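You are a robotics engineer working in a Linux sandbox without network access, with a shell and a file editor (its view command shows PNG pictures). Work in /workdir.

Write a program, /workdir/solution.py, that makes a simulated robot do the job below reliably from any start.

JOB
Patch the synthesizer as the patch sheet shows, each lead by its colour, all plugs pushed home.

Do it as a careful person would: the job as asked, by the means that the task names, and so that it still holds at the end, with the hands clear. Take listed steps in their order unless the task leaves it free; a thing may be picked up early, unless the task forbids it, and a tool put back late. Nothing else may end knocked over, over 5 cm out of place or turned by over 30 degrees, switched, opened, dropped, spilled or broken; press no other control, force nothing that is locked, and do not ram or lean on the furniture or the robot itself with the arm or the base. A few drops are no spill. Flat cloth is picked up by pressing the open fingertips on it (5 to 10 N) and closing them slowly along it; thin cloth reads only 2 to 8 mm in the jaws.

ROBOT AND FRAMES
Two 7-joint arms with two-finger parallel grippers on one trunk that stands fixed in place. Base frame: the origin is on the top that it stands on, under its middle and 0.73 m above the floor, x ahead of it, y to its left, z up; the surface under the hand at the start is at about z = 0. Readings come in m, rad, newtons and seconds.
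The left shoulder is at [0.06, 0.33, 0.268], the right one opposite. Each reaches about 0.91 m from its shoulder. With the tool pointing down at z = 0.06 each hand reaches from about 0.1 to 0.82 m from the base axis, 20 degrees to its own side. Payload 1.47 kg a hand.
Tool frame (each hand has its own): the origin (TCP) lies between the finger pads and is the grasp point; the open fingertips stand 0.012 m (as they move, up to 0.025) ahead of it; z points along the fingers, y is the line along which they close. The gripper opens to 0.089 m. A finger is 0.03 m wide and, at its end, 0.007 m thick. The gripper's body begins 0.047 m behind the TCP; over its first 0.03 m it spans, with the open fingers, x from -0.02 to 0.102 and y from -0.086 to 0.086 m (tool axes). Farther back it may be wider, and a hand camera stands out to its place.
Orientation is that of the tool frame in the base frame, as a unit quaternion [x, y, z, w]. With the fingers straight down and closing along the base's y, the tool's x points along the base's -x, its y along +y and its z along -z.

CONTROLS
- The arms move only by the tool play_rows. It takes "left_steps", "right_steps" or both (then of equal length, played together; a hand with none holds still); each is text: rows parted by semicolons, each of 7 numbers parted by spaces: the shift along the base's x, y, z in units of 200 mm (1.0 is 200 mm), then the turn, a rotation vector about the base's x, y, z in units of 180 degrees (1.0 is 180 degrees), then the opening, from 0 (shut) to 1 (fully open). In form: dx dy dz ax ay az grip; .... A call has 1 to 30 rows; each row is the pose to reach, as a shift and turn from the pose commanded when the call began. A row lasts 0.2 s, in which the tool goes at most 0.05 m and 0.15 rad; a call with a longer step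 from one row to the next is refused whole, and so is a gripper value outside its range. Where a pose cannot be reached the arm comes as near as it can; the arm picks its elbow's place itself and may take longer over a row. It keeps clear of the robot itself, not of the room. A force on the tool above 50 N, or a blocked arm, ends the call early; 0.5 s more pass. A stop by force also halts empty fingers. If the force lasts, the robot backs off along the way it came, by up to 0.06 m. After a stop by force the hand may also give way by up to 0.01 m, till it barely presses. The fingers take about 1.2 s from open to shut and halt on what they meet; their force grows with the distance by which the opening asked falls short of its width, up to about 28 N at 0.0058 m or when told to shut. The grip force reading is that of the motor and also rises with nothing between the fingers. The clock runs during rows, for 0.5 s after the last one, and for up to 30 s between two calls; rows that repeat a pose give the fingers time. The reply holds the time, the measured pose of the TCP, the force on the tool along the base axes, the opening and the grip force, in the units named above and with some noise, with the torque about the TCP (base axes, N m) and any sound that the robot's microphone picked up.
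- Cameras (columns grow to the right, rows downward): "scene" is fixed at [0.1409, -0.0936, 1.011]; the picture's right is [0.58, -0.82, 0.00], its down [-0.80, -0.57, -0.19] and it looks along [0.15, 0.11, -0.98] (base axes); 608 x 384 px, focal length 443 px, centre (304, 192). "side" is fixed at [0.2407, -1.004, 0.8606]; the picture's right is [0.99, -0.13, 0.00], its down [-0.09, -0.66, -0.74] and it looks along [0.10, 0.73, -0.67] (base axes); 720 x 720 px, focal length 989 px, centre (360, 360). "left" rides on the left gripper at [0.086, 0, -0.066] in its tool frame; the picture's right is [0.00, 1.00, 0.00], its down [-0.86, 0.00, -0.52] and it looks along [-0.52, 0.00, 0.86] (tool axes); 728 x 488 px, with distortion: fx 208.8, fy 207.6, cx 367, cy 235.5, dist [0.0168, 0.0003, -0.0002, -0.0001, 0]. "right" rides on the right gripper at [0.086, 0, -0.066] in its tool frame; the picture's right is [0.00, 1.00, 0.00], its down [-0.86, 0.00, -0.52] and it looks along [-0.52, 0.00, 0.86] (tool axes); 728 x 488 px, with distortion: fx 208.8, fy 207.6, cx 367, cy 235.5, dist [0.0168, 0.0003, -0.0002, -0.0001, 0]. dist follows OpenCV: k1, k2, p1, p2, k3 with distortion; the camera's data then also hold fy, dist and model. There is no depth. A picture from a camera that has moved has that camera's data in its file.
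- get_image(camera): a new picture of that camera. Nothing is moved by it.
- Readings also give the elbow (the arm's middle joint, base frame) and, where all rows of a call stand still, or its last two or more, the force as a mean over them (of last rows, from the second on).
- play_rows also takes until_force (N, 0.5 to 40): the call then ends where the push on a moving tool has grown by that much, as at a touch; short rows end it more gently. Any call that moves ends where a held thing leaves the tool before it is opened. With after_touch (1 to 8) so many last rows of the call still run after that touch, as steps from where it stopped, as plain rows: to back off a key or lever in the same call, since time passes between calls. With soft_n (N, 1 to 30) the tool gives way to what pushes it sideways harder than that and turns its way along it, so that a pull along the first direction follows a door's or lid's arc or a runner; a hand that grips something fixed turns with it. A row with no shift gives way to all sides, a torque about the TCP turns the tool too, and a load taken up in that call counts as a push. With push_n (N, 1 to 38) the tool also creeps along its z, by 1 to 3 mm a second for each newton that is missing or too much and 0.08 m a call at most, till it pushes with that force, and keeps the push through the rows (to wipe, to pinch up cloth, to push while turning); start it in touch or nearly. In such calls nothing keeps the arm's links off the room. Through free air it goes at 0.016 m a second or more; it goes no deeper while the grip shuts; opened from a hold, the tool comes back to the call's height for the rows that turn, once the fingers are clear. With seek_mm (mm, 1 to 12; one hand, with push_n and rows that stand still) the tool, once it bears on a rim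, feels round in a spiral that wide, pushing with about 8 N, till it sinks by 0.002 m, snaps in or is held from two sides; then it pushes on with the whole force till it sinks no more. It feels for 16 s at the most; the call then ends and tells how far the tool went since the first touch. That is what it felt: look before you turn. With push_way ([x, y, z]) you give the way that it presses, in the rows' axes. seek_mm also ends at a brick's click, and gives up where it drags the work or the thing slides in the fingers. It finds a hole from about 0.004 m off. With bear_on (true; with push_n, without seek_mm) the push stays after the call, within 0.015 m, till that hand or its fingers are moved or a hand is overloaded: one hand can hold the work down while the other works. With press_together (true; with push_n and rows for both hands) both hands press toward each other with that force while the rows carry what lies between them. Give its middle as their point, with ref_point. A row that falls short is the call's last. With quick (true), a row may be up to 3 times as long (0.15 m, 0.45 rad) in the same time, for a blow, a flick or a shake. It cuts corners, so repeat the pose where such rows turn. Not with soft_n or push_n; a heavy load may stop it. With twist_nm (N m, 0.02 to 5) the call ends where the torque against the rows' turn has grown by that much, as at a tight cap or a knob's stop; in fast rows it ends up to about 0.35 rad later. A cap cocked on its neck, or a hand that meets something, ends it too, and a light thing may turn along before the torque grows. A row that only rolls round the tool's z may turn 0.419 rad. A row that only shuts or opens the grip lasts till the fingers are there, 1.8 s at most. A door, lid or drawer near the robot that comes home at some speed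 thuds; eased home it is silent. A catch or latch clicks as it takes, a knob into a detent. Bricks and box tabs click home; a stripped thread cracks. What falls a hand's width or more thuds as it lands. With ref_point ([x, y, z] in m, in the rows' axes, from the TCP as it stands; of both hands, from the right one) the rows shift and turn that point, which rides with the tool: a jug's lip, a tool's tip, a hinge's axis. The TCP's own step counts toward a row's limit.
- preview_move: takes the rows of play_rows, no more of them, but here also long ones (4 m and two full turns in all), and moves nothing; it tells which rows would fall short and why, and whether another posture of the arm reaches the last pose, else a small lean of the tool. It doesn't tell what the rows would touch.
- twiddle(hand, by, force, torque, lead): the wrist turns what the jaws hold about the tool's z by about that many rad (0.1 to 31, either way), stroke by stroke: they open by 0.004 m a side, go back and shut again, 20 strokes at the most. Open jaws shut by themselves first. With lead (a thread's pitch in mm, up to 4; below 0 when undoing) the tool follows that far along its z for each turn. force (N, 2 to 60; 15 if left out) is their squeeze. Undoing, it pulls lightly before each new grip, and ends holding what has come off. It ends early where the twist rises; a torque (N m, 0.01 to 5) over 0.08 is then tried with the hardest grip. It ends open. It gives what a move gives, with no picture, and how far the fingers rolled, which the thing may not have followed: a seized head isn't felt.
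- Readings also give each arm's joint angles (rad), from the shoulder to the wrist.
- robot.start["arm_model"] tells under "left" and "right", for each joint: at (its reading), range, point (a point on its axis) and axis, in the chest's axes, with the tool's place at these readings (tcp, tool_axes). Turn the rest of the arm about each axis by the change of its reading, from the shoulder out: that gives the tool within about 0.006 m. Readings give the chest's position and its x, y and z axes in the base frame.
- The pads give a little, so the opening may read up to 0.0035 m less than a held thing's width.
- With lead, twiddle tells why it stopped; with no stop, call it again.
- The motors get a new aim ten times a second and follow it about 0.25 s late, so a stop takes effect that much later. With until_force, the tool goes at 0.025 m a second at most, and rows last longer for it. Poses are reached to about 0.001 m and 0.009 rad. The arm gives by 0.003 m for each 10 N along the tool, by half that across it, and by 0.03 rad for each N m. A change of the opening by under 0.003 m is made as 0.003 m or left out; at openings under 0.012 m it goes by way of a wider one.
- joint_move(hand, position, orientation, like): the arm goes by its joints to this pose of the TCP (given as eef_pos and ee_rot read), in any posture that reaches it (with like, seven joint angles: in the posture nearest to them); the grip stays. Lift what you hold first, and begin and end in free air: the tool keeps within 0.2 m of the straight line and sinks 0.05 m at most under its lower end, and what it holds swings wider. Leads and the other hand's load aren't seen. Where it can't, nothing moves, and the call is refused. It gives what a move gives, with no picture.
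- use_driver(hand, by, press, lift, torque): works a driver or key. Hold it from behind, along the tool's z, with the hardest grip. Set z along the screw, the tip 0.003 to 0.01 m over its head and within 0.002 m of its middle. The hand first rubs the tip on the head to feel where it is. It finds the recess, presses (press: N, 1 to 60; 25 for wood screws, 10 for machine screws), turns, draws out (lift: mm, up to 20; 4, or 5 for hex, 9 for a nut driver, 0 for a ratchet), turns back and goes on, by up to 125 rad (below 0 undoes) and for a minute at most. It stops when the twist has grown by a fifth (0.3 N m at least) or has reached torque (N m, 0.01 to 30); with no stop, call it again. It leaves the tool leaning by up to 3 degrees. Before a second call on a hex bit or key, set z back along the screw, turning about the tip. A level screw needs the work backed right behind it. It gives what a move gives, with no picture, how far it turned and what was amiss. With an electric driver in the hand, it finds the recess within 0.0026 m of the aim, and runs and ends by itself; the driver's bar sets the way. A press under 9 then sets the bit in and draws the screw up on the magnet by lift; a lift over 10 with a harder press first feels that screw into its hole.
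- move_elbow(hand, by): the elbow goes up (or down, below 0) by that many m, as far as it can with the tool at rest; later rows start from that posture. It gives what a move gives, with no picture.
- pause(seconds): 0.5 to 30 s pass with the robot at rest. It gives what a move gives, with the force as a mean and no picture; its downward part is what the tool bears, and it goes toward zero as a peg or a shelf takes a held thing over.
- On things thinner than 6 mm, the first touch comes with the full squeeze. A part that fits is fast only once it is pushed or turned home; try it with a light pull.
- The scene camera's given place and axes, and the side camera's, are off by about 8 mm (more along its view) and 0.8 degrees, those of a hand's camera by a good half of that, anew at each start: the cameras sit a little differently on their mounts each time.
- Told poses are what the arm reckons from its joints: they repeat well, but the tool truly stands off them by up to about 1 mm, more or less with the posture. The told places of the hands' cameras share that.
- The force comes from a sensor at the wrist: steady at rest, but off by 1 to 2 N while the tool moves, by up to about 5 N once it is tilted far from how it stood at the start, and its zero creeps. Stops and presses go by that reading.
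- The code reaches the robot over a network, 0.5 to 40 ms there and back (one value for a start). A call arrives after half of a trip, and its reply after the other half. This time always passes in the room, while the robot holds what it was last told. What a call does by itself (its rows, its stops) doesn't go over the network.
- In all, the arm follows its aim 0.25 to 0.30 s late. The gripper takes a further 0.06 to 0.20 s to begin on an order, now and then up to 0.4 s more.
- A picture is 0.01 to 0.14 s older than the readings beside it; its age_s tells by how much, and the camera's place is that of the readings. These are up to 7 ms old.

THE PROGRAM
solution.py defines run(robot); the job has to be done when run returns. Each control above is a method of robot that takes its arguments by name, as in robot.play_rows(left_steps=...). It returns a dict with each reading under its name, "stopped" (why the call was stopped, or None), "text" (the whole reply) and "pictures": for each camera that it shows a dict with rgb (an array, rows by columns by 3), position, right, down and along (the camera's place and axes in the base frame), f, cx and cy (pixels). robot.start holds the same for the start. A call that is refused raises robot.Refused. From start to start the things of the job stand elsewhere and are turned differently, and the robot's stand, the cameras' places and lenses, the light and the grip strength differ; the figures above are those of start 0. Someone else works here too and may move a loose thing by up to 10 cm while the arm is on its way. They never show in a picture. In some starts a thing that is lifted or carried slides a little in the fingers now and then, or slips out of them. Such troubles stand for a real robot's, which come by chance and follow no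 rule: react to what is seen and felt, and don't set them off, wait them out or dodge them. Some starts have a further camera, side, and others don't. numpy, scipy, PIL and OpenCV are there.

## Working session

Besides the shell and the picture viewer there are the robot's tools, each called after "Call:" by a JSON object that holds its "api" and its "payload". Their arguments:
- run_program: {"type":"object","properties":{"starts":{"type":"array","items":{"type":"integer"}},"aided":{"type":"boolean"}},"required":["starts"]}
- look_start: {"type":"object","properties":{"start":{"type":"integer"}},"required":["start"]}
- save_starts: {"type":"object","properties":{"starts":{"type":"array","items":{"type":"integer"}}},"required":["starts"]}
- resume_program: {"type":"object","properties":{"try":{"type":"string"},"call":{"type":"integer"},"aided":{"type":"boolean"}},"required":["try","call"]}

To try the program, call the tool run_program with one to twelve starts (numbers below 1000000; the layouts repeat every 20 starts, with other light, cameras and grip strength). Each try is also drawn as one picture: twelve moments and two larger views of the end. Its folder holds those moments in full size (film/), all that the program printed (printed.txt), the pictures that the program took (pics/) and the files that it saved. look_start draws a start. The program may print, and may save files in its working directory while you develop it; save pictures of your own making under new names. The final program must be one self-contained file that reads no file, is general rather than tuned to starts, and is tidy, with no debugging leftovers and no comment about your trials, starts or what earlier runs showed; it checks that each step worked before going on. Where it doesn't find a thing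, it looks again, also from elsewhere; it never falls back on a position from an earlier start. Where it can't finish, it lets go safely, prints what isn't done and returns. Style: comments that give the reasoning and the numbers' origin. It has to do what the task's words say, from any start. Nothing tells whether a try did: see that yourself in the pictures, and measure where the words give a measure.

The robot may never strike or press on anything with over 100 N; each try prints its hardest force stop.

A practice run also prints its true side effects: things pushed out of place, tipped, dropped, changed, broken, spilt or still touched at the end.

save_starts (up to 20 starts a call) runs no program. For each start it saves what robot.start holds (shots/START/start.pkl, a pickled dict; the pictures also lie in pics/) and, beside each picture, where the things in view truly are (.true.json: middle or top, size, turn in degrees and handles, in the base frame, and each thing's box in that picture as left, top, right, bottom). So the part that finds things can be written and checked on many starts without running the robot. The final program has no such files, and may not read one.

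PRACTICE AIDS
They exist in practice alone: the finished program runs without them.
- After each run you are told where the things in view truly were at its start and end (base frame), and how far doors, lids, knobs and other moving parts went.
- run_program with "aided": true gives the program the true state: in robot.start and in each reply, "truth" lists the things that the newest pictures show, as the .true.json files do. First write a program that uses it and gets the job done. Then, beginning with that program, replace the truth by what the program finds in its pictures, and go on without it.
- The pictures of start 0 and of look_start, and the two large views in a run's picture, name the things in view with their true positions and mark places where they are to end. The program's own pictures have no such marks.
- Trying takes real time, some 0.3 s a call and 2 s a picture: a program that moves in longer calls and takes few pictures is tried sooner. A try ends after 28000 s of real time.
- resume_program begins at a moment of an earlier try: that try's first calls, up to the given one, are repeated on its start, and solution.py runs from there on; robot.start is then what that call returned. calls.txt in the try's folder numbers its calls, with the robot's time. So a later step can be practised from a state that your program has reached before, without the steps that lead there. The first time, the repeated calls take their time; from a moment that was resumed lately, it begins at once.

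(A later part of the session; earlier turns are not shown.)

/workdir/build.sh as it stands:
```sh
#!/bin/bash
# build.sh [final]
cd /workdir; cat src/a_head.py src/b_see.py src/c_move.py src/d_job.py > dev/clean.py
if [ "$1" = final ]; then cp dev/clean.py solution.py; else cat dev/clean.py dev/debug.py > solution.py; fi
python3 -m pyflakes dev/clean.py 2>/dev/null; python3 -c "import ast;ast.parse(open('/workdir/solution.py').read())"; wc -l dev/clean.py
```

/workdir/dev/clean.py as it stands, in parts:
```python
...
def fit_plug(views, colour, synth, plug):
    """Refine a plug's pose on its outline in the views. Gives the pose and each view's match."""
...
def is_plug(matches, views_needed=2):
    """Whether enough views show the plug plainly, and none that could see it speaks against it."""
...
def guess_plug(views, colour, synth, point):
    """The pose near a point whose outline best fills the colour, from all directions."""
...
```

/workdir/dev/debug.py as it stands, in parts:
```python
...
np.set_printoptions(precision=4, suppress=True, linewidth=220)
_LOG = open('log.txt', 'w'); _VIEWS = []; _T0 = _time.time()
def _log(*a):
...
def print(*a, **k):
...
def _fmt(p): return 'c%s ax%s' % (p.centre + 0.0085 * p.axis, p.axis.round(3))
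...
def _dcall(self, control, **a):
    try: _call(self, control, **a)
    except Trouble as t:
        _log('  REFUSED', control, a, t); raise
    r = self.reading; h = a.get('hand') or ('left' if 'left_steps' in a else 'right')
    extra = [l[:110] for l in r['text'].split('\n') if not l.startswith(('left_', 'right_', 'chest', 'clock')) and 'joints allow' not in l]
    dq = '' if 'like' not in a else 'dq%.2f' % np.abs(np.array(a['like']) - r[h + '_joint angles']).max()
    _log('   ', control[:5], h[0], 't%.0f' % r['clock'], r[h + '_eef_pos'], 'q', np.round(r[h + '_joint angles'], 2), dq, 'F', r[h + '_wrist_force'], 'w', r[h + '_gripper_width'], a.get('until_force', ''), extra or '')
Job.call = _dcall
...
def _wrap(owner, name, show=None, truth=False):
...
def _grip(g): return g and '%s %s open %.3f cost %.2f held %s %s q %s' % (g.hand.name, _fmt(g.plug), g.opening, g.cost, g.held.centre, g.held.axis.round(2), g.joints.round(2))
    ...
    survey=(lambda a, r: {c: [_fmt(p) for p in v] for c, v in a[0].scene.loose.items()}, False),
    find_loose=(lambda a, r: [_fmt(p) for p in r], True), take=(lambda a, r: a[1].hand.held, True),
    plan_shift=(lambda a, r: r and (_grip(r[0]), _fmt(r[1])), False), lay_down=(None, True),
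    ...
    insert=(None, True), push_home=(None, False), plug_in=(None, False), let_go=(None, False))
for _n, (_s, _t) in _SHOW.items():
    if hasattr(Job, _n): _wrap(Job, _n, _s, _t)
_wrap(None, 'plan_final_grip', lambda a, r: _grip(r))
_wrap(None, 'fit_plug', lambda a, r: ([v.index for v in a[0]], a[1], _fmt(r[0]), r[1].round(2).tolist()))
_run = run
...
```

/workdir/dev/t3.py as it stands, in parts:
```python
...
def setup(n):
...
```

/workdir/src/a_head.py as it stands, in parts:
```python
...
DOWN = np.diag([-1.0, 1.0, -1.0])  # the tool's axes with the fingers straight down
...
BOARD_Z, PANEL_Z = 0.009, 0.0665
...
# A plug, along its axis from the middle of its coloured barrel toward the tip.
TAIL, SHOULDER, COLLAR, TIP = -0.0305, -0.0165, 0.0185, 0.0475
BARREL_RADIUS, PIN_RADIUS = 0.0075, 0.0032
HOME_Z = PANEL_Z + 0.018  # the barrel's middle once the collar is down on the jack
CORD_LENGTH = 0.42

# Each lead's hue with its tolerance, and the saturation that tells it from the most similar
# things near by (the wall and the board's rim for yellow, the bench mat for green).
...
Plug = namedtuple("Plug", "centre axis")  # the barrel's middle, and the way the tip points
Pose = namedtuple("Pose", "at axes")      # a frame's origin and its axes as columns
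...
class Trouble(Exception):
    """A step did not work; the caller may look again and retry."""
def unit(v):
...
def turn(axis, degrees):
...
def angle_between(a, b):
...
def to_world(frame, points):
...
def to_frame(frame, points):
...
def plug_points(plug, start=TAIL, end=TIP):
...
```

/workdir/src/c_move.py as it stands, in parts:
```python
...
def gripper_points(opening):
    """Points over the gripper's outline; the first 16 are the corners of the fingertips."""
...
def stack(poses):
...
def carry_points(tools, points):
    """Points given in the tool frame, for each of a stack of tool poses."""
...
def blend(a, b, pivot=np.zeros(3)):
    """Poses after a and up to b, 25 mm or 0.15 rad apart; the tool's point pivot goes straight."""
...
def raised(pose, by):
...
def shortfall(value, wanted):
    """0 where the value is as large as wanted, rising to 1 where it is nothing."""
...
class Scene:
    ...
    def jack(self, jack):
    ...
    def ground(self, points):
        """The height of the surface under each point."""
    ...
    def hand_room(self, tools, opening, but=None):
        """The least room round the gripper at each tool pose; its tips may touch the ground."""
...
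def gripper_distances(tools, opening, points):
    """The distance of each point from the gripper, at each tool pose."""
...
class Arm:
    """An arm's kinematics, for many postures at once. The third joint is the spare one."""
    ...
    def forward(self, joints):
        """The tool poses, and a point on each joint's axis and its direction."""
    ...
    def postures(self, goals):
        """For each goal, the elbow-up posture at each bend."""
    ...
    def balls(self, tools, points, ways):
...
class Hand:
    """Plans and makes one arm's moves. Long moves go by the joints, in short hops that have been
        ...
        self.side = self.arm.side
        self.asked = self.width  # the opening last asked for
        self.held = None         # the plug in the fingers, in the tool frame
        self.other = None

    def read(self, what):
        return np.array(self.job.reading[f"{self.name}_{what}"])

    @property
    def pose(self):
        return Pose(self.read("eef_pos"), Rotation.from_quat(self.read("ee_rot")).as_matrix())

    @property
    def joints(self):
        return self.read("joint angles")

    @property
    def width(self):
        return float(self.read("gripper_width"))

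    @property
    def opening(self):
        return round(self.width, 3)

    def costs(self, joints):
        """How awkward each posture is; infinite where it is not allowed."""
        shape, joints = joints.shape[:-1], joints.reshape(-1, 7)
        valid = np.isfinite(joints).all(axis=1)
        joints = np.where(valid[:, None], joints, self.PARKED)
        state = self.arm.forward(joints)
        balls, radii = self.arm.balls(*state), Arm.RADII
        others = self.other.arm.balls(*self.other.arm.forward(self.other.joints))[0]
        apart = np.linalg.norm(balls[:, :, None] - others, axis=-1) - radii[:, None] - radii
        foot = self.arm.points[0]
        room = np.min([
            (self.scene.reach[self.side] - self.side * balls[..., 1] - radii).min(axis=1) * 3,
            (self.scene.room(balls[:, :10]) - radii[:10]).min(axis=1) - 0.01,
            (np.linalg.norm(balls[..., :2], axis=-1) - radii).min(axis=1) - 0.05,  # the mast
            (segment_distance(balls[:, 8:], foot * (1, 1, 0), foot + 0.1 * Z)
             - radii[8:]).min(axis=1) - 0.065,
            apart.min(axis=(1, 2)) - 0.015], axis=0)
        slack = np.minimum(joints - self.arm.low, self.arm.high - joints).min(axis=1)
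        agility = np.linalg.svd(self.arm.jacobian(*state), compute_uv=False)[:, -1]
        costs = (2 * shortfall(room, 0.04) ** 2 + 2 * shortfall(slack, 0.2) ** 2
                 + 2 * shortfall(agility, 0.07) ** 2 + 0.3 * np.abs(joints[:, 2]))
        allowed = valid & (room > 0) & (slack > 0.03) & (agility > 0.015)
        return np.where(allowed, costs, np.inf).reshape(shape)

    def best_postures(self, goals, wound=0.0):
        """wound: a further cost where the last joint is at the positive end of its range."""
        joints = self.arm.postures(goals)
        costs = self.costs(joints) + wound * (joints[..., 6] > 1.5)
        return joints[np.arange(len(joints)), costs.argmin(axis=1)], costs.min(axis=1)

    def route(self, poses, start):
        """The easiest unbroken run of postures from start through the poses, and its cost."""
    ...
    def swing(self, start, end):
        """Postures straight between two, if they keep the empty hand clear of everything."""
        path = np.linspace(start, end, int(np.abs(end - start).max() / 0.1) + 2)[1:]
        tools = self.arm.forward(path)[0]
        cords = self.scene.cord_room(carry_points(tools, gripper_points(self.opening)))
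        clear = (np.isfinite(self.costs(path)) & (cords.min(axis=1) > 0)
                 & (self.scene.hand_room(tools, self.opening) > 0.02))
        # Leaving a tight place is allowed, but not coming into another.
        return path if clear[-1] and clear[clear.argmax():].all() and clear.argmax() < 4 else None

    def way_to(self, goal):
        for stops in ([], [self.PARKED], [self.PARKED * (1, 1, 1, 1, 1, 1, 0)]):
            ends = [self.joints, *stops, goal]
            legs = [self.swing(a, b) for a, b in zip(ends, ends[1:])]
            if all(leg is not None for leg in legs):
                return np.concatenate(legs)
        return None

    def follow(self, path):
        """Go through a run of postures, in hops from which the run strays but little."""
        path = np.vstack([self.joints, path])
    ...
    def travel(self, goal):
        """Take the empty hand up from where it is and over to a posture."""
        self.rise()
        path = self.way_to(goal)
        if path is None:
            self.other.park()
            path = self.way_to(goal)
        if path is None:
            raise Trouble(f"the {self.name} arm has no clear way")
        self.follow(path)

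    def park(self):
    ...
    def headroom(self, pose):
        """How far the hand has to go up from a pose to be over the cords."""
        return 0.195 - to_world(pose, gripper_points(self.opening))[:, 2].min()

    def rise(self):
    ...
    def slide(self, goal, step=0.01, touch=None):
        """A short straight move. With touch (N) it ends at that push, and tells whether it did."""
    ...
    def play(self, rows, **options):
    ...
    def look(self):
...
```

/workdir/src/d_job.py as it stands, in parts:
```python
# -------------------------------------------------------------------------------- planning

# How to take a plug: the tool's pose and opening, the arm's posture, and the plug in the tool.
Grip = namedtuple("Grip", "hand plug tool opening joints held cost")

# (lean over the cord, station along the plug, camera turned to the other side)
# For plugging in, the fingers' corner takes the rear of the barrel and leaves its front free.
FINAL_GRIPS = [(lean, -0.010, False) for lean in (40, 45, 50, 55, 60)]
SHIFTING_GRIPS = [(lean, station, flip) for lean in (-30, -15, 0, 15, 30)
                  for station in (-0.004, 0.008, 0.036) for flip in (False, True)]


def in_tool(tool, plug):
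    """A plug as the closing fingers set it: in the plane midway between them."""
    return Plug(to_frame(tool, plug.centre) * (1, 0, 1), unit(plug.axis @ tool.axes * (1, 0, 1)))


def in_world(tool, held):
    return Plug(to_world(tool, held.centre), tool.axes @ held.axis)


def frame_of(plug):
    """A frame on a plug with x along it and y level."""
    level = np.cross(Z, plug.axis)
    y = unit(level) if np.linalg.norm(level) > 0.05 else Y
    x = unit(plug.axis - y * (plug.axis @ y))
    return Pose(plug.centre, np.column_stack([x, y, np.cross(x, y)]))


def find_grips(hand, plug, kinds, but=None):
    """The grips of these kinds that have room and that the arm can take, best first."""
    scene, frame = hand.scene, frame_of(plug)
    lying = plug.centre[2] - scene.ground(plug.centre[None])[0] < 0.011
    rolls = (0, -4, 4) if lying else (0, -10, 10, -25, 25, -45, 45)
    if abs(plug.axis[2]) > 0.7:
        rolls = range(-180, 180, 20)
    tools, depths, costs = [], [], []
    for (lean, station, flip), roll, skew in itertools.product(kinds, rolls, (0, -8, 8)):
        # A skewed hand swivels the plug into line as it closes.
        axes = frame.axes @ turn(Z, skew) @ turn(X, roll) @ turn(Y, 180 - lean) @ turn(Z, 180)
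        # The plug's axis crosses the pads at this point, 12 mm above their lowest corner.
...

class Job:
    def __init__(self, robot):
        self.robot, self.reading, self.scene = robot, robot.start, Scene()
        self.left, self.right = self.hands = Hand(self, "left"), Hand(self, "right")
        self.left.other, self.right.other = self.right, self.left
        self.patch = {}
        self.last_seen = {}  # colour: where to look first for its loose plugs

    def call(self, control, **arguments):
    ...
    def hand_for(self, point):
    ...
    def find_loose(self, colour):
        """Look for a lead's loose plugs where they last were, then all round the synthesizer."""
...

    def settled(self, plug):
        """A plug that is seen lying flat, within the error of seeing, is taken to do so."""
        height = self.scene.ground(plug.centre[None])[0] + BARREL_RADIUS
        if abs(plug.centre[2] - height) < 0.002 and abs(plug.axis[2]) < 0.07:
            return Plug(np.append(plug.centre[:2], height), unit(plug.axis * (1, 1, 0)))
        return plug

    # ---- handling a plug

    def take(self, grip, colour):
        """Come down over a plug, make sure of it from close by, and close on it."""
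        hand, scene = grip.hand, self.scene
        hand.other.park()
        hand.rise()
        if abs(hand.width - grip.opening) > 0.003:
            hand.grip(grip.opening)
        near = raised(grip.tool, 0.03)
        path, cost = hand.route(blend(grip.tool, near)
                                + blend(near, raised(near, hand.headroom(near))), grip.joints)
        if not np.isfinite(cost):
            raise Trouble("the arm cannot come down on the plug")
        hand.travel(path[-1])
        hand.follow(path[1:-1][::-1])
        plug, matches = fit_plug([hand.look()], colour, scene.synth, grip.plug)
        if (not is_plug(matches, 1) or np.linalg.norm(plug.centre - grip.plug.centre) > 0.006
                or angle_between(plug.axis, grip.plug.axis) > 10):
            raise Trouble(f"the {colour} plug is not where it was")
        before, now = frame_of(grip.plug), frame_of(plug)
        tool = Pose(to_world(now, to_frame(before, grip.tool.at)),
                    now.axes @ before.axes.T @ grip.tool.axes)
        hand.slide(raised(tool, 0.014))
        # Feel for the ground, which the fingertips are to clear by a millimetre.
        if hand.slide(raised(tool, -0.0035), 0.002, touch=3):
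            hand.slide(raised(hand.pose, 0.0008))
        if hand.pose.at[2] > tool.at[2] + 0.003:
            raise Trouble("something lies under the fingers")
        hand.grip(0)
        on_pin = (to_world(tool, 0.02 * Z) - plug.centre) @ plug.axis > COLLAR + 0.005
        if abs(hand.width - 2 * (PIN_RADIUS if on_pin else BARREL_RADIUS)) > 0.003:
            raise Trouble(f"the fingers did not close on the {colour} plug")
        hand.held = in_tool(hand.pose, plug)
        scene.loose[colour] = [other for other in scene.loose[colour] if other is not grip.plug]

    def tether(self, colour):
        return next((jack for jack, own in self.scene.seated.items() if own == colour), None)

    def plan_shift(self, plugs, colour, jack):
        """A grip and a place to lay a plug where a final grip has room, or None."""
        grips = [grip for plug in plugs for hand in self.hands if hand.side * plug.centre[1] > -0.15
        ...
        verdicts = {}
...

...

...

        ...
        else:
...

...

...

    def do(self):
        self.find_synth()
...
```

```bash
cd /workdir; mkdir -p dev/old; cp src/* dev/old/; python3 - <<'E'
import re
p='src/c_move.py'; s=open(p).read()
s=s.replace('''    def costs(self, joints):
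        """How awkward each posture is; infinite where it is not allowed."""
        shape, joints = joints.shape[:-1], joints.reshape(-1, 7)
''','''    @property
    def outline(self):
        """Points over the gripper and the plug that it holds, in the tool frame."""
        held = [] if self.held is None else [plug_points(self.held)]
        return np.concatenate([gripper_points(self.opening), *held])

    def costs(self, joints, other=None):
        """How awkward each posture is; infinite where it is not allowed.

        other: the other arm's posture for each, if it will not stand as it does now.
        """
        shape, joints = joints.shape[:-1], joints.reshape(-1, 7)
''')
s=s.replace('''        others = self.other.arm.balls(*self.other.arm.forward(self.other.joints))[0]
        apart = np.linalg.norm(balls[:, :, None] - others, axis=-1) - radii[:, None] - radii
''','''        others = self.other.arm.balls(*self.other.arm.forward(
            self.other.joints if other is None else other))
        apart = np.linalg.norm(balls[:, :, None] - others[:, None], axis=-1) - radii[:, None] - radii
''')
s=s.replace('''    def best_postures(self, goals, wound=0.0):
        """wound: a further cost where the last joint is at the positive end of its range."""
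        joints = self.arm.postures(goals)
        costs = self.costs(joints) + wound * (joints[..., 6] > 1.5)
''','''    def best_postures(self, goals, other=None):
        joints = self.arm.postures(goals)
        costs = self.costs(joints, other if other is None else np.repeat(other, len(Arm.BENDS), axis=0))
''')
s=s.replace('''if they keep the empty hand clear of everything''','''if they keep the hand clear of everything''')
s=s.replace('''carry_points(tools, gripper_points(self.opening)))
        clear''','''carry_points(tools, self.outline))
        clear''')
s=s.replace('''            if all(leg is not None for leg in legs):
                return np.concatenate(legs)
        return None
''','''            if all(leg is not None for leg in legs):
                return np.concatenate(legs)
            if self.held is not None:
                break  # its cord would not reach round by the parking place
        return None
''')
s=s.replace('''Take the empty hand up from where it is''','''Take the hand up from where it is''')
s=s.replace('''return 0.195 - to_world(pose, gripper_points(self.opening))[:, 2].min()''','''return OVER_CORDS - to_world(pose, self.outline)[:, 2].min()''')
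open(p,'w').write(s)
p='src/a_head.py'; s=open(p).read()
s=s.replace('''CORD_LENGTH = 0.42
''','''CORD_LENGTH = 0.42
OVER_CORDS = 0.195  # the cords of seated plugs arch up to 0.17 m
''')
s=s.replace("-0.0305, -0.0165, 0.0185, 0.0475","-0.0305, -0.0165, 0.0185, 0.0485").replace("HOME_Z = PANEL_Z + 0.018 ","HOME_Z = PANEL_Z + COLLAR ")
open(p,'w').write(s)

p='src/d_job.py'; s=open(p).read()
head='''# -------------------------------------------------------------------------------- planning

# How to take a plug: the tool's pose and opening, and the postures that come down on it.
Grip = namedtuple("Grip", "hand plug tool opening joints cost")

# Where along the plug the fingers' middle goes. On the pin they leave the barrel to the other hand.
ON_PIN, ON_BARREL = 0.0375, -0.002


def in_tool(tool, plug):
    """A plug as the closing fingers set it: in the plane midway between them."""
    return Plug(to_frame(tool, plug.centre) * (1, 0, 1), unit(plug.axis @ tool.axes * (1, 0, 1)))


def in_world(tool, held):
    return Plug(to_world(tool, held.centre), tool.axes @ held.axis)


def frame_of(plug):
    """A frame on a plug with x along it and y level."""
    level = np.cross(Z, plug.axis)
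    y = unit(level) if np.linalg.norm(level) > 0.05 else Y
    x = unit(plug.axis - y * (plug.axis @ y))
    return Pose(plug.centre, np.column_stack([x, y, np.cross(x, y)]))


def find_grips(hand, plug):
    """The grips on a loose plug that have room and that the arm can take."""
    scene, frame = hand.scene, frame_of(plug)
    lying = plug.centre[2] - scene.ground(plug.centre[None])[0] < 0.011
    rolls = (0, -4, 4) if lying else (0, -10, 10, -25, 25, -45, 45)
    if abs(plug.axis[2]) > 0.7:
        rolls = range(-180, 180, 20)
    tools, costs, grips = [], [], []
    for station, lean, flip, roll, skew in itertools.product(
            (ON_PIN, ON_BARREL), (0, -12, 12, -25, 25), (0, 180), rolls, (0, -8, 8)):
        # A skewed hand swivels the plug into line as it closes.
        axes = frame.axes @ turn(Z, skew) @ turn(X, roll) @ turn(Y, 180 - lean) @ turn(Z, 180)
        # The plug's axis crosses the pads at this point, 12 mm above their lowest corner.
        x, slope = -0.0003 * lean, np.radians(abs(lean))
        cross = np.array([x, 0, 0.025 - (0.012 - (0.0155 - abs(x)) * np.sin(slope)) / np.cos(slope)])
        tools.append(Pose(plug.centre + (station + x) * plug.axis - axes @ cross, axes @ turn(Z, flip)))
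        costs.append(0.04 * abs(skew) + 0.01 * abs(roll) + 0.04 * abs(lean) + 3 * (station < COLLAR))
    tools = stack(tools)
    for opening in (0.028, 0.020):
        tips = carry_points(tools, gripper_points(opening)[:16])
        lift = np.maximum((scene.ground(tips) + 0.001 - tips[..., 2]).max(axis=1), 0)
        depths = 0.012 - lift * frame.axes[2, 2]
        poses = Pose(tools.at + lift[:, None] * Z, tools.axes)
        fit = np.flatnonzero((depths > 0.003) & (lift < 0.012))
        room = scene.hand_room(Pose(poses.at[fit], poses.axes[fit]), opening, plug)
        fit, room = fit[room > 0.003], room[room > 0.003]
        if not len(fit):
            continue
        joints, awkward = hand.best_postures(Pose(poses.at[fit], poses.axes[fit]), Hand.PARKED[None])
        # From the middle of its range the wrist can turn the plug any way without winding its cord.
        totals = (np.array(costs)[fit] + awkward + 3 * shortfall(room, 0.009) + 0.3 * np.abs(joints[:, 6])
                  + 4 * shortfall(depths[fit], 0.006) + 0.5 * (opening < 0.028))
        grips += [Grip(hand, plug, Pose(poses.at[i], poses.axes[i]), opening, posture, total)
                  for i, posture, total in zip(fit, joints, totals) if np.isfinite(total)]
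    return grips


def taking_poses(held, by_pin):
    """How the other hand can take a held plug: its poses in the holder's frame, and for each the
    pose that it comes from. It closes at right angles to the holder, whose pads thus fix the plug
    in the one direction that its own leave open."""
    if by_pin:
        frames = [np.column_stack([x, np.cross(z, x), z]) for z in (Y, -Y)
                  for x in (held.axis, -held.axis)]
        station, crossing, retreat = ON_PIN, (0, 0, 0.015), (0, 0, -0.09)
    else:
        # The fingers lie along the barrel and end 11 mm short of its collar. They come from the
        # side, and so brush the cord out of the way instead of folding it under a pad.
        frames = [np.column_stack([x, np.cross(held.axis, x), held.axis]) for x in (Y, -Y)]
        station, crossing, retreat = 0.007, (-0.003, 0, 0.025), (0.085, 0, -0.015)
    poses = [Pose(held.centre + station * held.axis - axes @ crossing, axes) for axes in frames]
    return [(pose, Pose(to_world(pose, retreat), pose.axes)) for pose in poses]


def compose(frame, pose):
    return Pose(to_world(frame, pose.at), frame.axes @ pose.axes)


def plan_meetings(holder, by_pin, other_end):
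    """Postures for the holder and the taker, and which of the taking poses; the best first.

    The two hands form a V over the synthesizer, each on its own side.
    """
    scene, held, taker = holder.scene, holder.held, holder.other
    tools, readies, choices, costs = [], [], [], []
    for choice, (pose, ready) in enumerate(taking_poses(held, by_pin)):
        down, across = unit(Z + pose.axes[:, 2]), unit(Z - pose.axes[:, 2])
        own = np.column_stack([across, np.cross(down, across), down])
        points = np.concatenate([holder.outline, to_world(pose, gripper_points(0.04))])
        clash = gripper_distances(stack([pose]), 0.04, gripper_points(holder.opening)).min()
        for bearing, tilt in itertools.product((50, 70, 90, 110), (-15, 0, 15)):
            axes = (turn(Z, holder.side * bearing) @ turn(Y, tilt) @ DOWN) @ own.T
            height = OVER_CORDS - ((points - held.centre) @ axes[2]).min()
            for x, y in itertools.product((0.29, 0.36), (-0.16, -0.08, 0, 0.08, 0.16)):
                place = np.array([x, scene.synth.at[1] + y, height])
                tools.append(Pose(place - axes @ held.centre, axes))
                readies.append(compose(tools[-1], ready))
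                choices.append(choice)
                # The cord leaves the fingers opposite the camera, and is best kept to the rear.
                costs.append(6 * np.linalg.norm(place - other_end) + 3 * shortfall(clash, 0.008)
                             + 0.4 * readies[-1].axes[0, 0] - 0.5 * abs(axes[2] @ held.axis))
    holding, awkward = holder.best_postures(stack(tools))
    fit = np.flatnonzero(np.isfinite(awkward))
    taking, also = taker.best_postures(stack([readies[i] for i in fit]), holding[fit])
    totals = (np.array(costs)[fit] + awkward[fit] + also
              + 0.3 * np.abs(holding[fit] - holder.joints).max(axis=1))
    return [(holding[fit[k]], taking[k], choices[fit[k]])
            for k in np.argsort(totals)[:40] if np.isfinite(totals[k])]


def upright(held, place, yaw):
    """The tool pose that stands a held plug upright with its tip at a place."""
    axes = turn(Z, yaw) @ DOWN @ Rotation.align_vectors([Z], [held.axis])[0].as_matrix()
    return Pose(place - axes @ (held.centre + TIP * held.axis), axes)


# --------------------------------------------------------------------------------- the job

'''
a=s.index('class Job:'); b=s.index('    # ---- handling a plug')
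tail='''    # ---- handling a plug

    def take(self, colour, plugs):
        """Come down over the handiest of these plugs, make sure of it from close by, and close."""
        scene = self.scene
        grips = [grip for plug in plugs for grip in find_grips(self.hand_for(plug.centre), plug)]
        # Of a lead's two plugs the one nearer the case goes first, or the cord would push it there.
        for grip in sorted(grips, key=lambda grip: grip.cost + 30 * np.linalg.norm(
                grip.plug.centre - scene.synth.at))[:20]:
            hand = grip.hand
            hand.other.park()
            near = raised(grip.tool, 0.03)
            path, cost = hand.route(blend(grip.tool, near)
                                    + blend(near, raised(near, hand.headroom(near))), grip.joints)
            if np.isfinite(cost):
                break
        else:
            raise Trouble(f"the {colour} plug lies where no grip has room")
        hand.rise()
        if abs(hand.width - grip.opening) > 0.003:
            hand.grip(grip.opening)
        hand.travel(path[-1])
        hand.follow(path[1:-1][::-1])
        plug, matches = fit_plug([hand.look()], colour, scene.synth, grip.plug)
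        if (not is_plug(matches, 1) or np.linalg.norm(plug.centre - grip.plug.centre) > 0.006
                or angle_between(plug.axis, grip.plug.axis) > 10):
            raise Trouble(f"the {colour} plug is not where it was")
        before, now = frame_of(grip.plug), frame_of(plug)
        tool = Pose(to_world(now, to_frame(before, grip.tool.at)),
                    now.axes @ before.axes.T @ grip.tool.axes)
        hand.slide(raised(tool, 0.014))
        # Feel for the ground, which the fingertips are to clear by a millimetre.
        if hand.slide(raised(tool, -0.0035), 0.002, touch=3):
            hand.slide(raised(hand.pose, 0.0008))
        if hand.pose.at[2] > tool.at[2] + 0.003:
            raise Trouble("something lies under the fingers")
        self.close_on(hand, plug)
        scene.loose[colour] = [other for other in scene.loose[colour] if other is not grip.plug]
        return hand

    def close_on(self, hand, plug):
        held = in_tool(hand.pose, plug)
        hand.grip(0)
        if abs(hand.width - 2 * (PIN_RADIUS if is_by_pin(held) else BARREL_RADIUS)) > 0.002:
            raise Trouble("the fingers did not close on the plug as meant")
        hand.held = held

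    def other_end(self, colour):
        """Where the lead's other plug is, as far as known."""
        ends = [self.scene.jack(jack) + 0.05 * Z for jack, own in self.scene.seated.items()
                if own == colour] + [plug.centre for plug in self.scene.loose.get(colour, ())]
        return ends[0] if ends else self.last_seen[colour]

    def hand_over(self, holder, colour):
        """Pass the plug to the other hand, which takes the part of it that is free."""
        taker, by_pin = holder.other, not is_by_pin(holder.held)
        taker.park()
        taker.grip(0.04)
        holder.rise()
        for holding, taking, choice in plan_meetings(holder, by_pin, self.other_end(colour)):
            path = holder.way_to(holding)
            if path is not None:
                break
        else:
            raise Trouble("the hands find no place to meet")
        holder.follow(path)
        path = taker.way_to(taking)
        if path is None:
            raise Trouble("the other hand cannot come to the plug")
        taker.follow(path)
        self.measure_held(holder, colour)
        pose = compose(holder.pose, taking_poses(holder.held, by_pin)[choice][0])
        taker.slide(pose, touch=6)
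        self.close_on(taker, in_world(holder.pose, holder.held))
        holder.held = None
        holder.grip(0.028)
        holder.slide(Pose(to_world(holder.pose, (0.085, 0, -0.015) if holder_was_along(pose, holder) else (0, 0, -0.09)), holder.pose.axes))
        holder.park()
        return taker

    def measure_held(self, hand, colour):
        """Find with both cameras how the plug lies in the fingers, in case it has slid."""
        views, expected = [hand.look(), hand.other.look()], in_world(hand.pose, hand.held)
        plug, matches = fit_plug(views, colour, self.scene.synth, expected)
        if not is_plug(matches):
            plug, matches = fit_plug(views, colour, self.scene.synth,
                                     guess_plug(views, colour, self.scene.synth, expected.centre))
        if not is_plug(matches):
            raise Trouble(f"the held {colour} plug cannot be made out")
        hand.held = in_tool(hand.pose, plug)

    def insert(self, hand, colour, jack):
        scene, place = self.scene, self.scene.jack(jack)
        yaws = np.arange(-180, 180, 15)
        tools = [upright(hand.held, np.append(place[:2], OVER_CORDS), yaw) for yaw in yaws]
        joints, costs = hand.best_postures(stack(tools))
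        costs += 0.5 * np.abs(joints[:, 6] - hand.joints[6]) + 0.3 * stack(tools).axes[:, 0, 0]
        for i in np.argsort(costs)[:8]:
            across = hand.way_to(joints[i])
            down, cost = hand.route(blend(tools[i], upright(hand.held, place + 0.02 * Z, yaws[i])), joints[i])
            if across is not None and np.isfinite(cost):
                break
        else:
            raise Trouble("the arm cannot carry the plug to its jack")
        hand.follow(across)
        hand.follow(down)
        hand.look()
        hand.slide(upright(hand.held, place + 0.004 * Z, yaws[i]), 0.004, touch=4)
        self.probe(colour)
        hand.play([np.zeros(6)] * 5, push_n=16, seek_mm=5)
        self.probe(colour)
        hand.look()
        snapped = "snap" in self.reading["text"]
        hand.held = None
        scene.seated[jack] = colour
        hand.grip(0.026)
        if not snapped:
            self.push_home(hand, jack)
        hand.look()
        hand.rise()

    def probe(self, colour):
        pass

    def push_home(self, hand, jack):
        """Push a standing plug by its shoulder, with the fingers half closed on either side."""
        axes = hand.pose.axes
        home = Pose(self.scene.jack(jack) + (HOME_Z - SHOULDER - PANEL_Z + 0.025) * Z, axes)
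        hand.slide(raised(home, 0.022), 0.005)
        hand.grip(0.0105)
        hand.play([np.zeros(6)] * 20, push_n=30, soft_n=3)
        hand.grip(0.026)

    def let_go(self, hand, colour):
        """After trouble: lay down what the hand holds and take it up out of the way."""
        raise RuntimeError("stop")

    def plug_in(self, colour, jack):
        for _ in range(3):
            try:
                hand = self.take(colour, self.find_loose(colour))
                while not is_along(hand.held):
                    hand = self.hand_over(hand, colour)
                self.insert(hand, colour, jack)
                return
            except Trouble as trouble:
                print(f"The {colour} lead: {trouble}.")
                for hand in self.hands:
                    if hand.held is not None:
                        self.let_go(hand, colour)
                    if hand.width < 0.018:
                        hand.grip(0.028)
                    hand.rise()

'''
c=s.index('    def do(self):')
tail=tail.replace("(0.085, 0, -0.015) if holder_was_along(pose, holder) else (0, 0, -0.09)","(0, 0, -0.09)")
head=head.replace('''def frame_of(plug):''','''def is_by_pin(held):
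    """Whether the pads, which reach 15.5 mm to either side of the tool's axis, miss the barrel."""
    return (0.018 * Z - held.centre) @ held.axis > COLLAR + 0.008


def is_along(held):
    """Whether a held plug points along the fingers, ready to be pushed in."""
    return held.axis[2] > 0.9


def frame_of(plug):''')
open(p,'w').write(head+s[a:b]+tail+s[c:])
p='src/c_move.py'; s=open(p).read()
s=s.replace("other if other is None else np.repeat(other, len(Arm.BENDS), axis=0))","other if other is None or len(other) == 1\n                           else np.repeat(other, len(Arm.BENDS), axis=0))")
open(p,'w').write(s)
p='dev/debug.py'; s=open(p).read()
a=s.index("    find_loose=("); b=s.index("for _n, (_s, _t)")
s=s[:a]+'''    find_loose=(lambda a, r: [_fmt(p) for p in r], True), take=(lambda a, r: (r.name, _fmt(in_world(r.pose, r.held)), r.held), True),
    measure_held=(lambda a, r: (_fmt(in_world(a[1].pose, a[1].held)), a[1].held), True), hand_over=(lambda a, r: (r.name, _fmt(in_world(r.pose, r.held)), r.held), True),
    probe=(None, True), insert=(None, True), push_home=(None, False), plug_in=(None, False), let_go=(None, False))
'''+s[b:]
s=s.replace("_wrap(None, 'plan_final_grip', lambda a, r: _grip(r))\n","")
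s=s.replace("extra = [l[:110] for","extra = [l.replace('the force on the tool changed by as much as was asked; the commanded pose now l','TOUCH|').split('|')[0][:400] for")
s=s.replace("_log('   ', control[:5], h[0],","_N[0] += 1\n    _log('   ', control[:5], h[0], '#%d' % _N[0],")
s=s.replace("_T0 = _time.time()","_T0 = _time.time(); _N = [0]")
open(p,'w').write(s)
E
./build.sh; cat > dev/h3.py <<'E'
exec(open('dev/t3.py').read().split("if __name__")[0])
for n in map(int,sys.argv[1:]):
    job=setup(n); sc=job.scene; print(n,sc.synth.at)
    for c in sc.loose:
        for p in sc.loose[c]:
            h=job.hand_for(p.centre); t=time.time(); G=sorted(find_grips(h,p),key=lambda g:g.cost)
            if not G: print(c,'none'); continue
            g=G[0]; held=in_tool(g.tool,p); print(c,'%.1fs'%(time.time()-t),len(G),'cost %.2f'%g.cost,g.opening,held.centre,held.axis,g.joints.round(1),is_by_pin(held))
            h.held=held; job.reading[h.name+'_joint angles']=g.joints; job.reading[h.name+'_gripper_width']=0.0064
            t=time.time(); M=plan_meetings(h,False,p.centre)
            if M:
                a,b,ch=M[0]; T=h.arm.forward(a)[0]; pl=in_world(Pose(T.at[0],T.axes[0]),held); print('    %.1fs'%(time.time()-t),len(M),pl.centre,pl.axis,a.round(1),b.round(1),h.other.arm.forward(b)[0].axes[0,:,0])
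            h.held=None; job.reading[h.name+'_joint angles']=Hand.PARKED; job.reading[h.name+'_gripper_width']=0.03
E
python3 dev/h3.py 0 3; head -5 runs/008_start0/calls.txt | cut -c1-150
```

```text
1444 dev/clean.py
0 [ 0.37  -0.023  0.   ]
green 0.3s 173 cost 0.99 0.028 [0.038 0.    0.014] [-0.978 -0.     0.208] [-0.6 -0.6  0.9  3.   0.6  0.8 -0.4] True
    0.2s 40 [0.29  0.137 0.245] [ 0.     0.407 -0.914] [-0.1 -0.8 -0.   2.9  1.   1.3 -2.1] [ 1.2 -0.3 -0.   2.3  0.2  0.7 -2.1] [-1.  0. -0.]
green 0.3s 174 cost 0.74 0.028 [0.038 0.    0.014] [-0.978 -0.     0.208] [ 0.  -0.4  0.3  3.   0.3  0.7  0.1] True
    0.2s 40 [0.29  0.137 0.245] [ 0.     0.407 -0.914] [-0.1 -0.8 -0.   2.9  1.   1.3 -2.1] [ 1.2 -0.3 -0.   2.3  0.2  0.7 -2.1] [-1.  0. -0.]
blue 0.3s 248 cost 0.65 0.028 [0.038 0.    0.014] [-0.978 -0.     0.208] [ 0.2 -0.3  0.3  3.   0.3  0.7  0.3] True
    0.2s 40 [0.29  0.137 0.245] [ 0.     0.407 -0.914] [-0.1 -0.8 -0.   2.9  1.   1.3 -2.1] [ 1.2 -0.3 -0.   2.3  0.2  0.7 -2.1] [-1.  0. -0.]
blue 0.1s 80 cost 0.45 0.028 [0.038 0.    0.018] [-1. -0.  0.] [ 0.  -0.4  0.9  3.   0.7  0.5  0.2] True
    0.2s 40 [0.29  0.137 0.244] [ 0.     0.5   -0.866] [-0.2 -0.7 -0.   2.9  1.   1.4 -2.2] [ 1.2 -0.3 -0.   2.4  0.3  0.6 -2.2] [-1.  0.  0.]
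yellow 0.2s 64 cost 0.93 0.028 [0.038 0.    0.014] [-0.978 -0.     0.208] [ 0.5 -0.3 -0.   3.   0.1  0.7  0.3] True
    0.2s 40 [ 0.36  -0.183  0.227] [-0.277 -0.76  -0.588] [ 0.1 -0.8 -0.   2.8  0.4  1.  -1.3] [ 0.9 -0.1 -0.   2.3  1.3  0.8  2.8] [-0.94   0.342 -0.   ]
yellow 0.3s 198 cost 0.69 0.028 [0.038 0.    0.014] [-0.978 -0.     0.208] [ 0.3 -0.4 -0.   3.   0.1  0.7  0.2] True
    0.2s 40 [ 0.36  -0.183  0.227] [-0.277 -0.76  -0.588] [ 0.1 -0.8 -0.   2.8  0.4  1.  -1.3] [ 0.9 -0.1 -0.   2.3  1.3  0.8  2.8] [-0.94   0.342 -0.   ]
red 0.3s 174 cost 0.88 0.028 [0.038 0.    0.014] [-0.978 -0.     0.208] [ 0.1 -0.4 -0.   3.   0.   0.7  0.1] True
    0.2s 40 [ 0.36  -0.183  0.227] [-0.277 -0.76  -0.588] [ 0.1 -0.8 -0.   2.8  0.4  1.  -1.3] [ 0.9 -0.1 -0.   2.3  1.3  0.8  2.8] [-0.94   0.342 -0.   ]
red 0.3s 172 cost 0.86 0.028 [0.038 0.    0.014] [-0.978 -0.     0.208] [-0.1 -0.4 -0.   3.  -0.   0.7 -0.1] True
    0.2s 40 [ 0.36  -0.183  0.227] [-0.277 -0.76  -0.588] [ 0.1 -0.8 -0.   2.8  0.4  1.  -1.3] [ 0.9 -0.1 -0.   2.3  1.3  0.8  2.8] [-0.94   0.342 -0.   ]
3 [0.37  0.034 0.   ]
green 0.3s 172 cost 0.82 0.028 [0.038 0.    0.014] [-0.978 -0.     0.208] [-0.2 -0.4 -0.   3.  -0.1  0.7 -0.1] True
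    0.2s 40 [0.36  0.194 0.227] [-0.277  0.76  -0.588] [ 0.1 -0.8 -0.   2.8  0.5  1.  -1.4] [ 0.9 -0.1 -0.   2.3  1.3  0.8  2.8] [-0.94  -0.342 -0.   ]
green 0.3s 172 cost 0.88 0.028 [0.038 0.    0.014] [-0.978 -0.     0.208] [ 0.  -0.4 -0.   3.   0.   0.7  0. ] True
    0.2s 40 [0.36  0.194 0.227] [-0.277  0.76  -0.588] [ 0.1 -0.8 -0.   2.8  0.5  1.  -1.4] [ 0.9 -0.1 -0.   2.3  1.3  0.8  2.8] [-0.94  -0.342 -0.   ]
blue 0.3s 172 cost 0.73 0.028 [0.038 0.    0.014] [-0.978 -0.     0.208] [ 0.3 -0.4 -0.   3.   0.1  0.7  0.2] True
    0.2s 40 [0.36  0.194 0.227] [-0.277  0.76  -0.588] [ 0.1 -0.8 -0.   2.8  0.5  1.  -1.4] [ 0.9 -0.1 -0.   2.3  1.3  0.8  2.8] [-0.94  -0.342 -0.   ]
blue 0.2s 58 cost 0.92 0.028 [ 0.038 -0.     0.014] [-0.978  0.     0.208] [ 0.5 -0.3 -0.   3.   0.1  0.7  0.2] True
    0.2s 40 [0.36  0.194 0.227] [-0.277  0.76  -0.588] [ 0.1 -0.8 -0.   2.8  0.5  1.  -1.4] [ 0.9 -0.1 -0.   2.3  1.3  0.8  2.8] [-0.94  -0.342 -0.   ]
yellow 0.2s 128 cost 0.38 0.028 [0.038 0.    0.018] [-1. -0.  0.] [ 0.7 -0.3 -0.   3.  -0.   0.4  0.7] True
    0.2s 40 [ 0.36  -0.126  0.228] [-0.296 -0.814 -0.5  ] [ 0.3 -0.8 -0.   2.8  0.6  0.8 -1.2] [ 0.7 -0.2 -0.   2.5  1.3  1.   2.6] [-0.94   0.342 -0.   ]
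yellow 0.3s 292 cost 0.59 0.028 [0.038 0.    0.014] [-0.978 -0.     0.208] [ 0.5 -0.3 -0.   2.9  0.2  0.7  0.4] True
    0.2s 40 [ 0.36  -0.126  0.227] [-0.277 -0.76  -0.588] [ 0.4 -0.7 -0.   2.8  0.4  0.9 -1.1] [ 0.7 -0.2 -0.   2.5  1.2  0.9  2.7] [-0.94   0.342 -0.   ]
red 0.3s 208 cost 0.67 0.028 [0.038 0.    0.014] [-0.978 -0.     0.208] [ 0.3 -0.4 -0.   3.   0.1  0.7  0.2] True
    0.2s 40 [ 0.36  -0.126  0.227] [-0.277 -0.76  -0.588] [ 0.4 -0.7 -0.   2.8  0.4  0.9 -1.1] [ 0.7 -0.2 -0.   2.5  1.2  0.9  2.7] [-0.94   0.342 -0.   ]
red 0.3s 172 cost 0.84 0.028 [0.038 0.    0.014] [-0.978 -0.     0.208] [ 0.1 -0.4 -0.   3.   0.   0.7  0.1] True
    0.2s 40 [ 0.36  -0.126  0.227] [-0.277 -0.76  -0.588] [ 0.4 -0.7 -0.   2.8  0.4  0.9 -1.1] [ 0.7 -0.2 -0.   2.5  1.2  0.9  2.7] [-0.94   0.342 -0.   ]
1 1.8 s play_rows
2 3.7 s play_rows
3 5.6 s joint_move
4 6.7 s joint_move
5 8.0 s joint_move
```

Call:
{"api": "run_program", "payload": {"starts": [0], "aided": true}}

```text
start 0: the program ran to its end; ended at 267 s after 221 calls; force stops 0; side effects: modular blue is still touched; picture: runs/009_start0/film.png
truly, at the start (base frame, m): yellow synthesizer lead middle [0.414, -0.238, 0.013]; yellow synthesizer plug middle [0.274, -0.216, 0.017], turned -90.0 degrees; yellow synthesizer plug middle [0.274, -0.26, 0.017], turned -90.0 degrees; green synthesizer lead middle [0.414, 0.287, 0.013]; green synthesizer plug middle [0.273, 0.309, 0.017], turned -90.0 degrees; green synthesizer plug middle [0.273, 0.265, 0.017], turned -90.0 degrees; red synthesizer lead middle [0.414, -0.333, 0.013]; red synthesizer plug middle [0.274, -0.311, 0.017], turned -90.0 degrees; red synthesizer plug middle [0.274, -0.355, 0.017], turned -90.0 degrees; blue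 synthesizer lead middle [0.414, 0.192, 0.013]; blue synthesizer plug middle [0.273, 0.214, 0.017], turned -90.0 degrees; blue synthesizer plug middle [0.273, 0.17, 0.017], turned -90.0 degrees; desktop synthesizer middle [0.37, -0.023, 0.045], turned -90.0 degrees; synthesizer kit board middle [0.37, -0.023, 0.005], turned -90.0 degrees; patch sheet middle [0.65, -0.045, 0.133], turned -91.0 degrees
truly, at the end (base frame, m): yellow synthesizer lead middle [0.414, -0.238, 0.013]; yellow synthesizer plug middle [0.274, -0.216, 0.017], turned -90.0 degrees; yellow synthesizer plug middle [0.274, -0.26, 0.017], turned -90.0 degrees; green synthesizer lead middle [0.414, 0.287, 0.013]; green synthesizer plug middle [0.273, 0.309, 0.017], turned -90.0 degrees; green synthesizer plug middle [0.273, 0.265, 0.017], turned -90.0 degrees; red synthesizer lead middle [0.414, -0.333, 0.013]; red synthesizer plug middle [0.274, -0.311, 0.017], turned -90.0 degrees; red synthesizer plug middle [0.274, -0.355, 0.017], turned -90.0 degrees; blue synthesizer lead middle [0.272, 0.17, 0.22]; blue synthesizer plug middle [0.264, 0.126, 0.041], turned -35.0 degrees; blue synthesizer plug middle [0.296, 0.119, 0.232], turned 153.0 degrees; desktop synthesizer middle [0.37, -0.023, 0.045], turned -90.0 degrees; synthesizer kit board middle [0.37, -0.023, 0.005], turned -90.0 degrees; patch sheet middle [0.65, -0.045, 0.133], turned -91.0 degrees
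Reading the sheet: the sheet's yellow lead is not clear.
Reading the sheet: the sheet's red lead is not clear.
Reading the sheet: the sheet's red lead is not clear.
The yellow lead: the robot refused a move: it found no way there; nothing moved.
The yellow lead: the robot refused a move: it found no way there; nothing moved.
The yellow lead: the robot refused a move: it found no way there; nothing moved.
The yellow lead: the robot refused a move: it found no way there; nothing moved.
The yellow lead: the robot refused a move: it found no way there; nothing moved.
The yellow lead: the robot refused a move: it found no way there; nothing moved.
The blue lead: the left arm was stopped: stopped in row 10 (left hand): the arm was blocked (forearm on something outside); the commanded pose is now the measured one.
on, another exception occurred:

Traceback (most recent call last):
  File "solution.py", line 1505, in run
    try: _run(robot)
         ~~~~^^^^^^^
  File "solution.py", line 1444, in run
    Job(robot).do()
    ~~~~~~~~~~~~~^^
  File "solution.py", line 1438, in do
    self.plug_in(colour, jack)
    ~~~~~~~~~~~~^^^^^^^^^^^^^^
  File "solution.py", line 1485, in g
    try: r = f(*a, **k)
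             ~^^^^^^^^^
  File "solution.py", line 1418, in plug_in
    self.let_go(hand, colour)
    ~~~~~~~~~~~^^^^^^^^^^^^^^
  File "solution.py", line 1485, in g
    try: r = f(*a, **k)
             ~^^^^^^^^^
  File "solution.py", line 1404, in let_go
    raise RuntimeError("stop")
RuntimeError: stop
```

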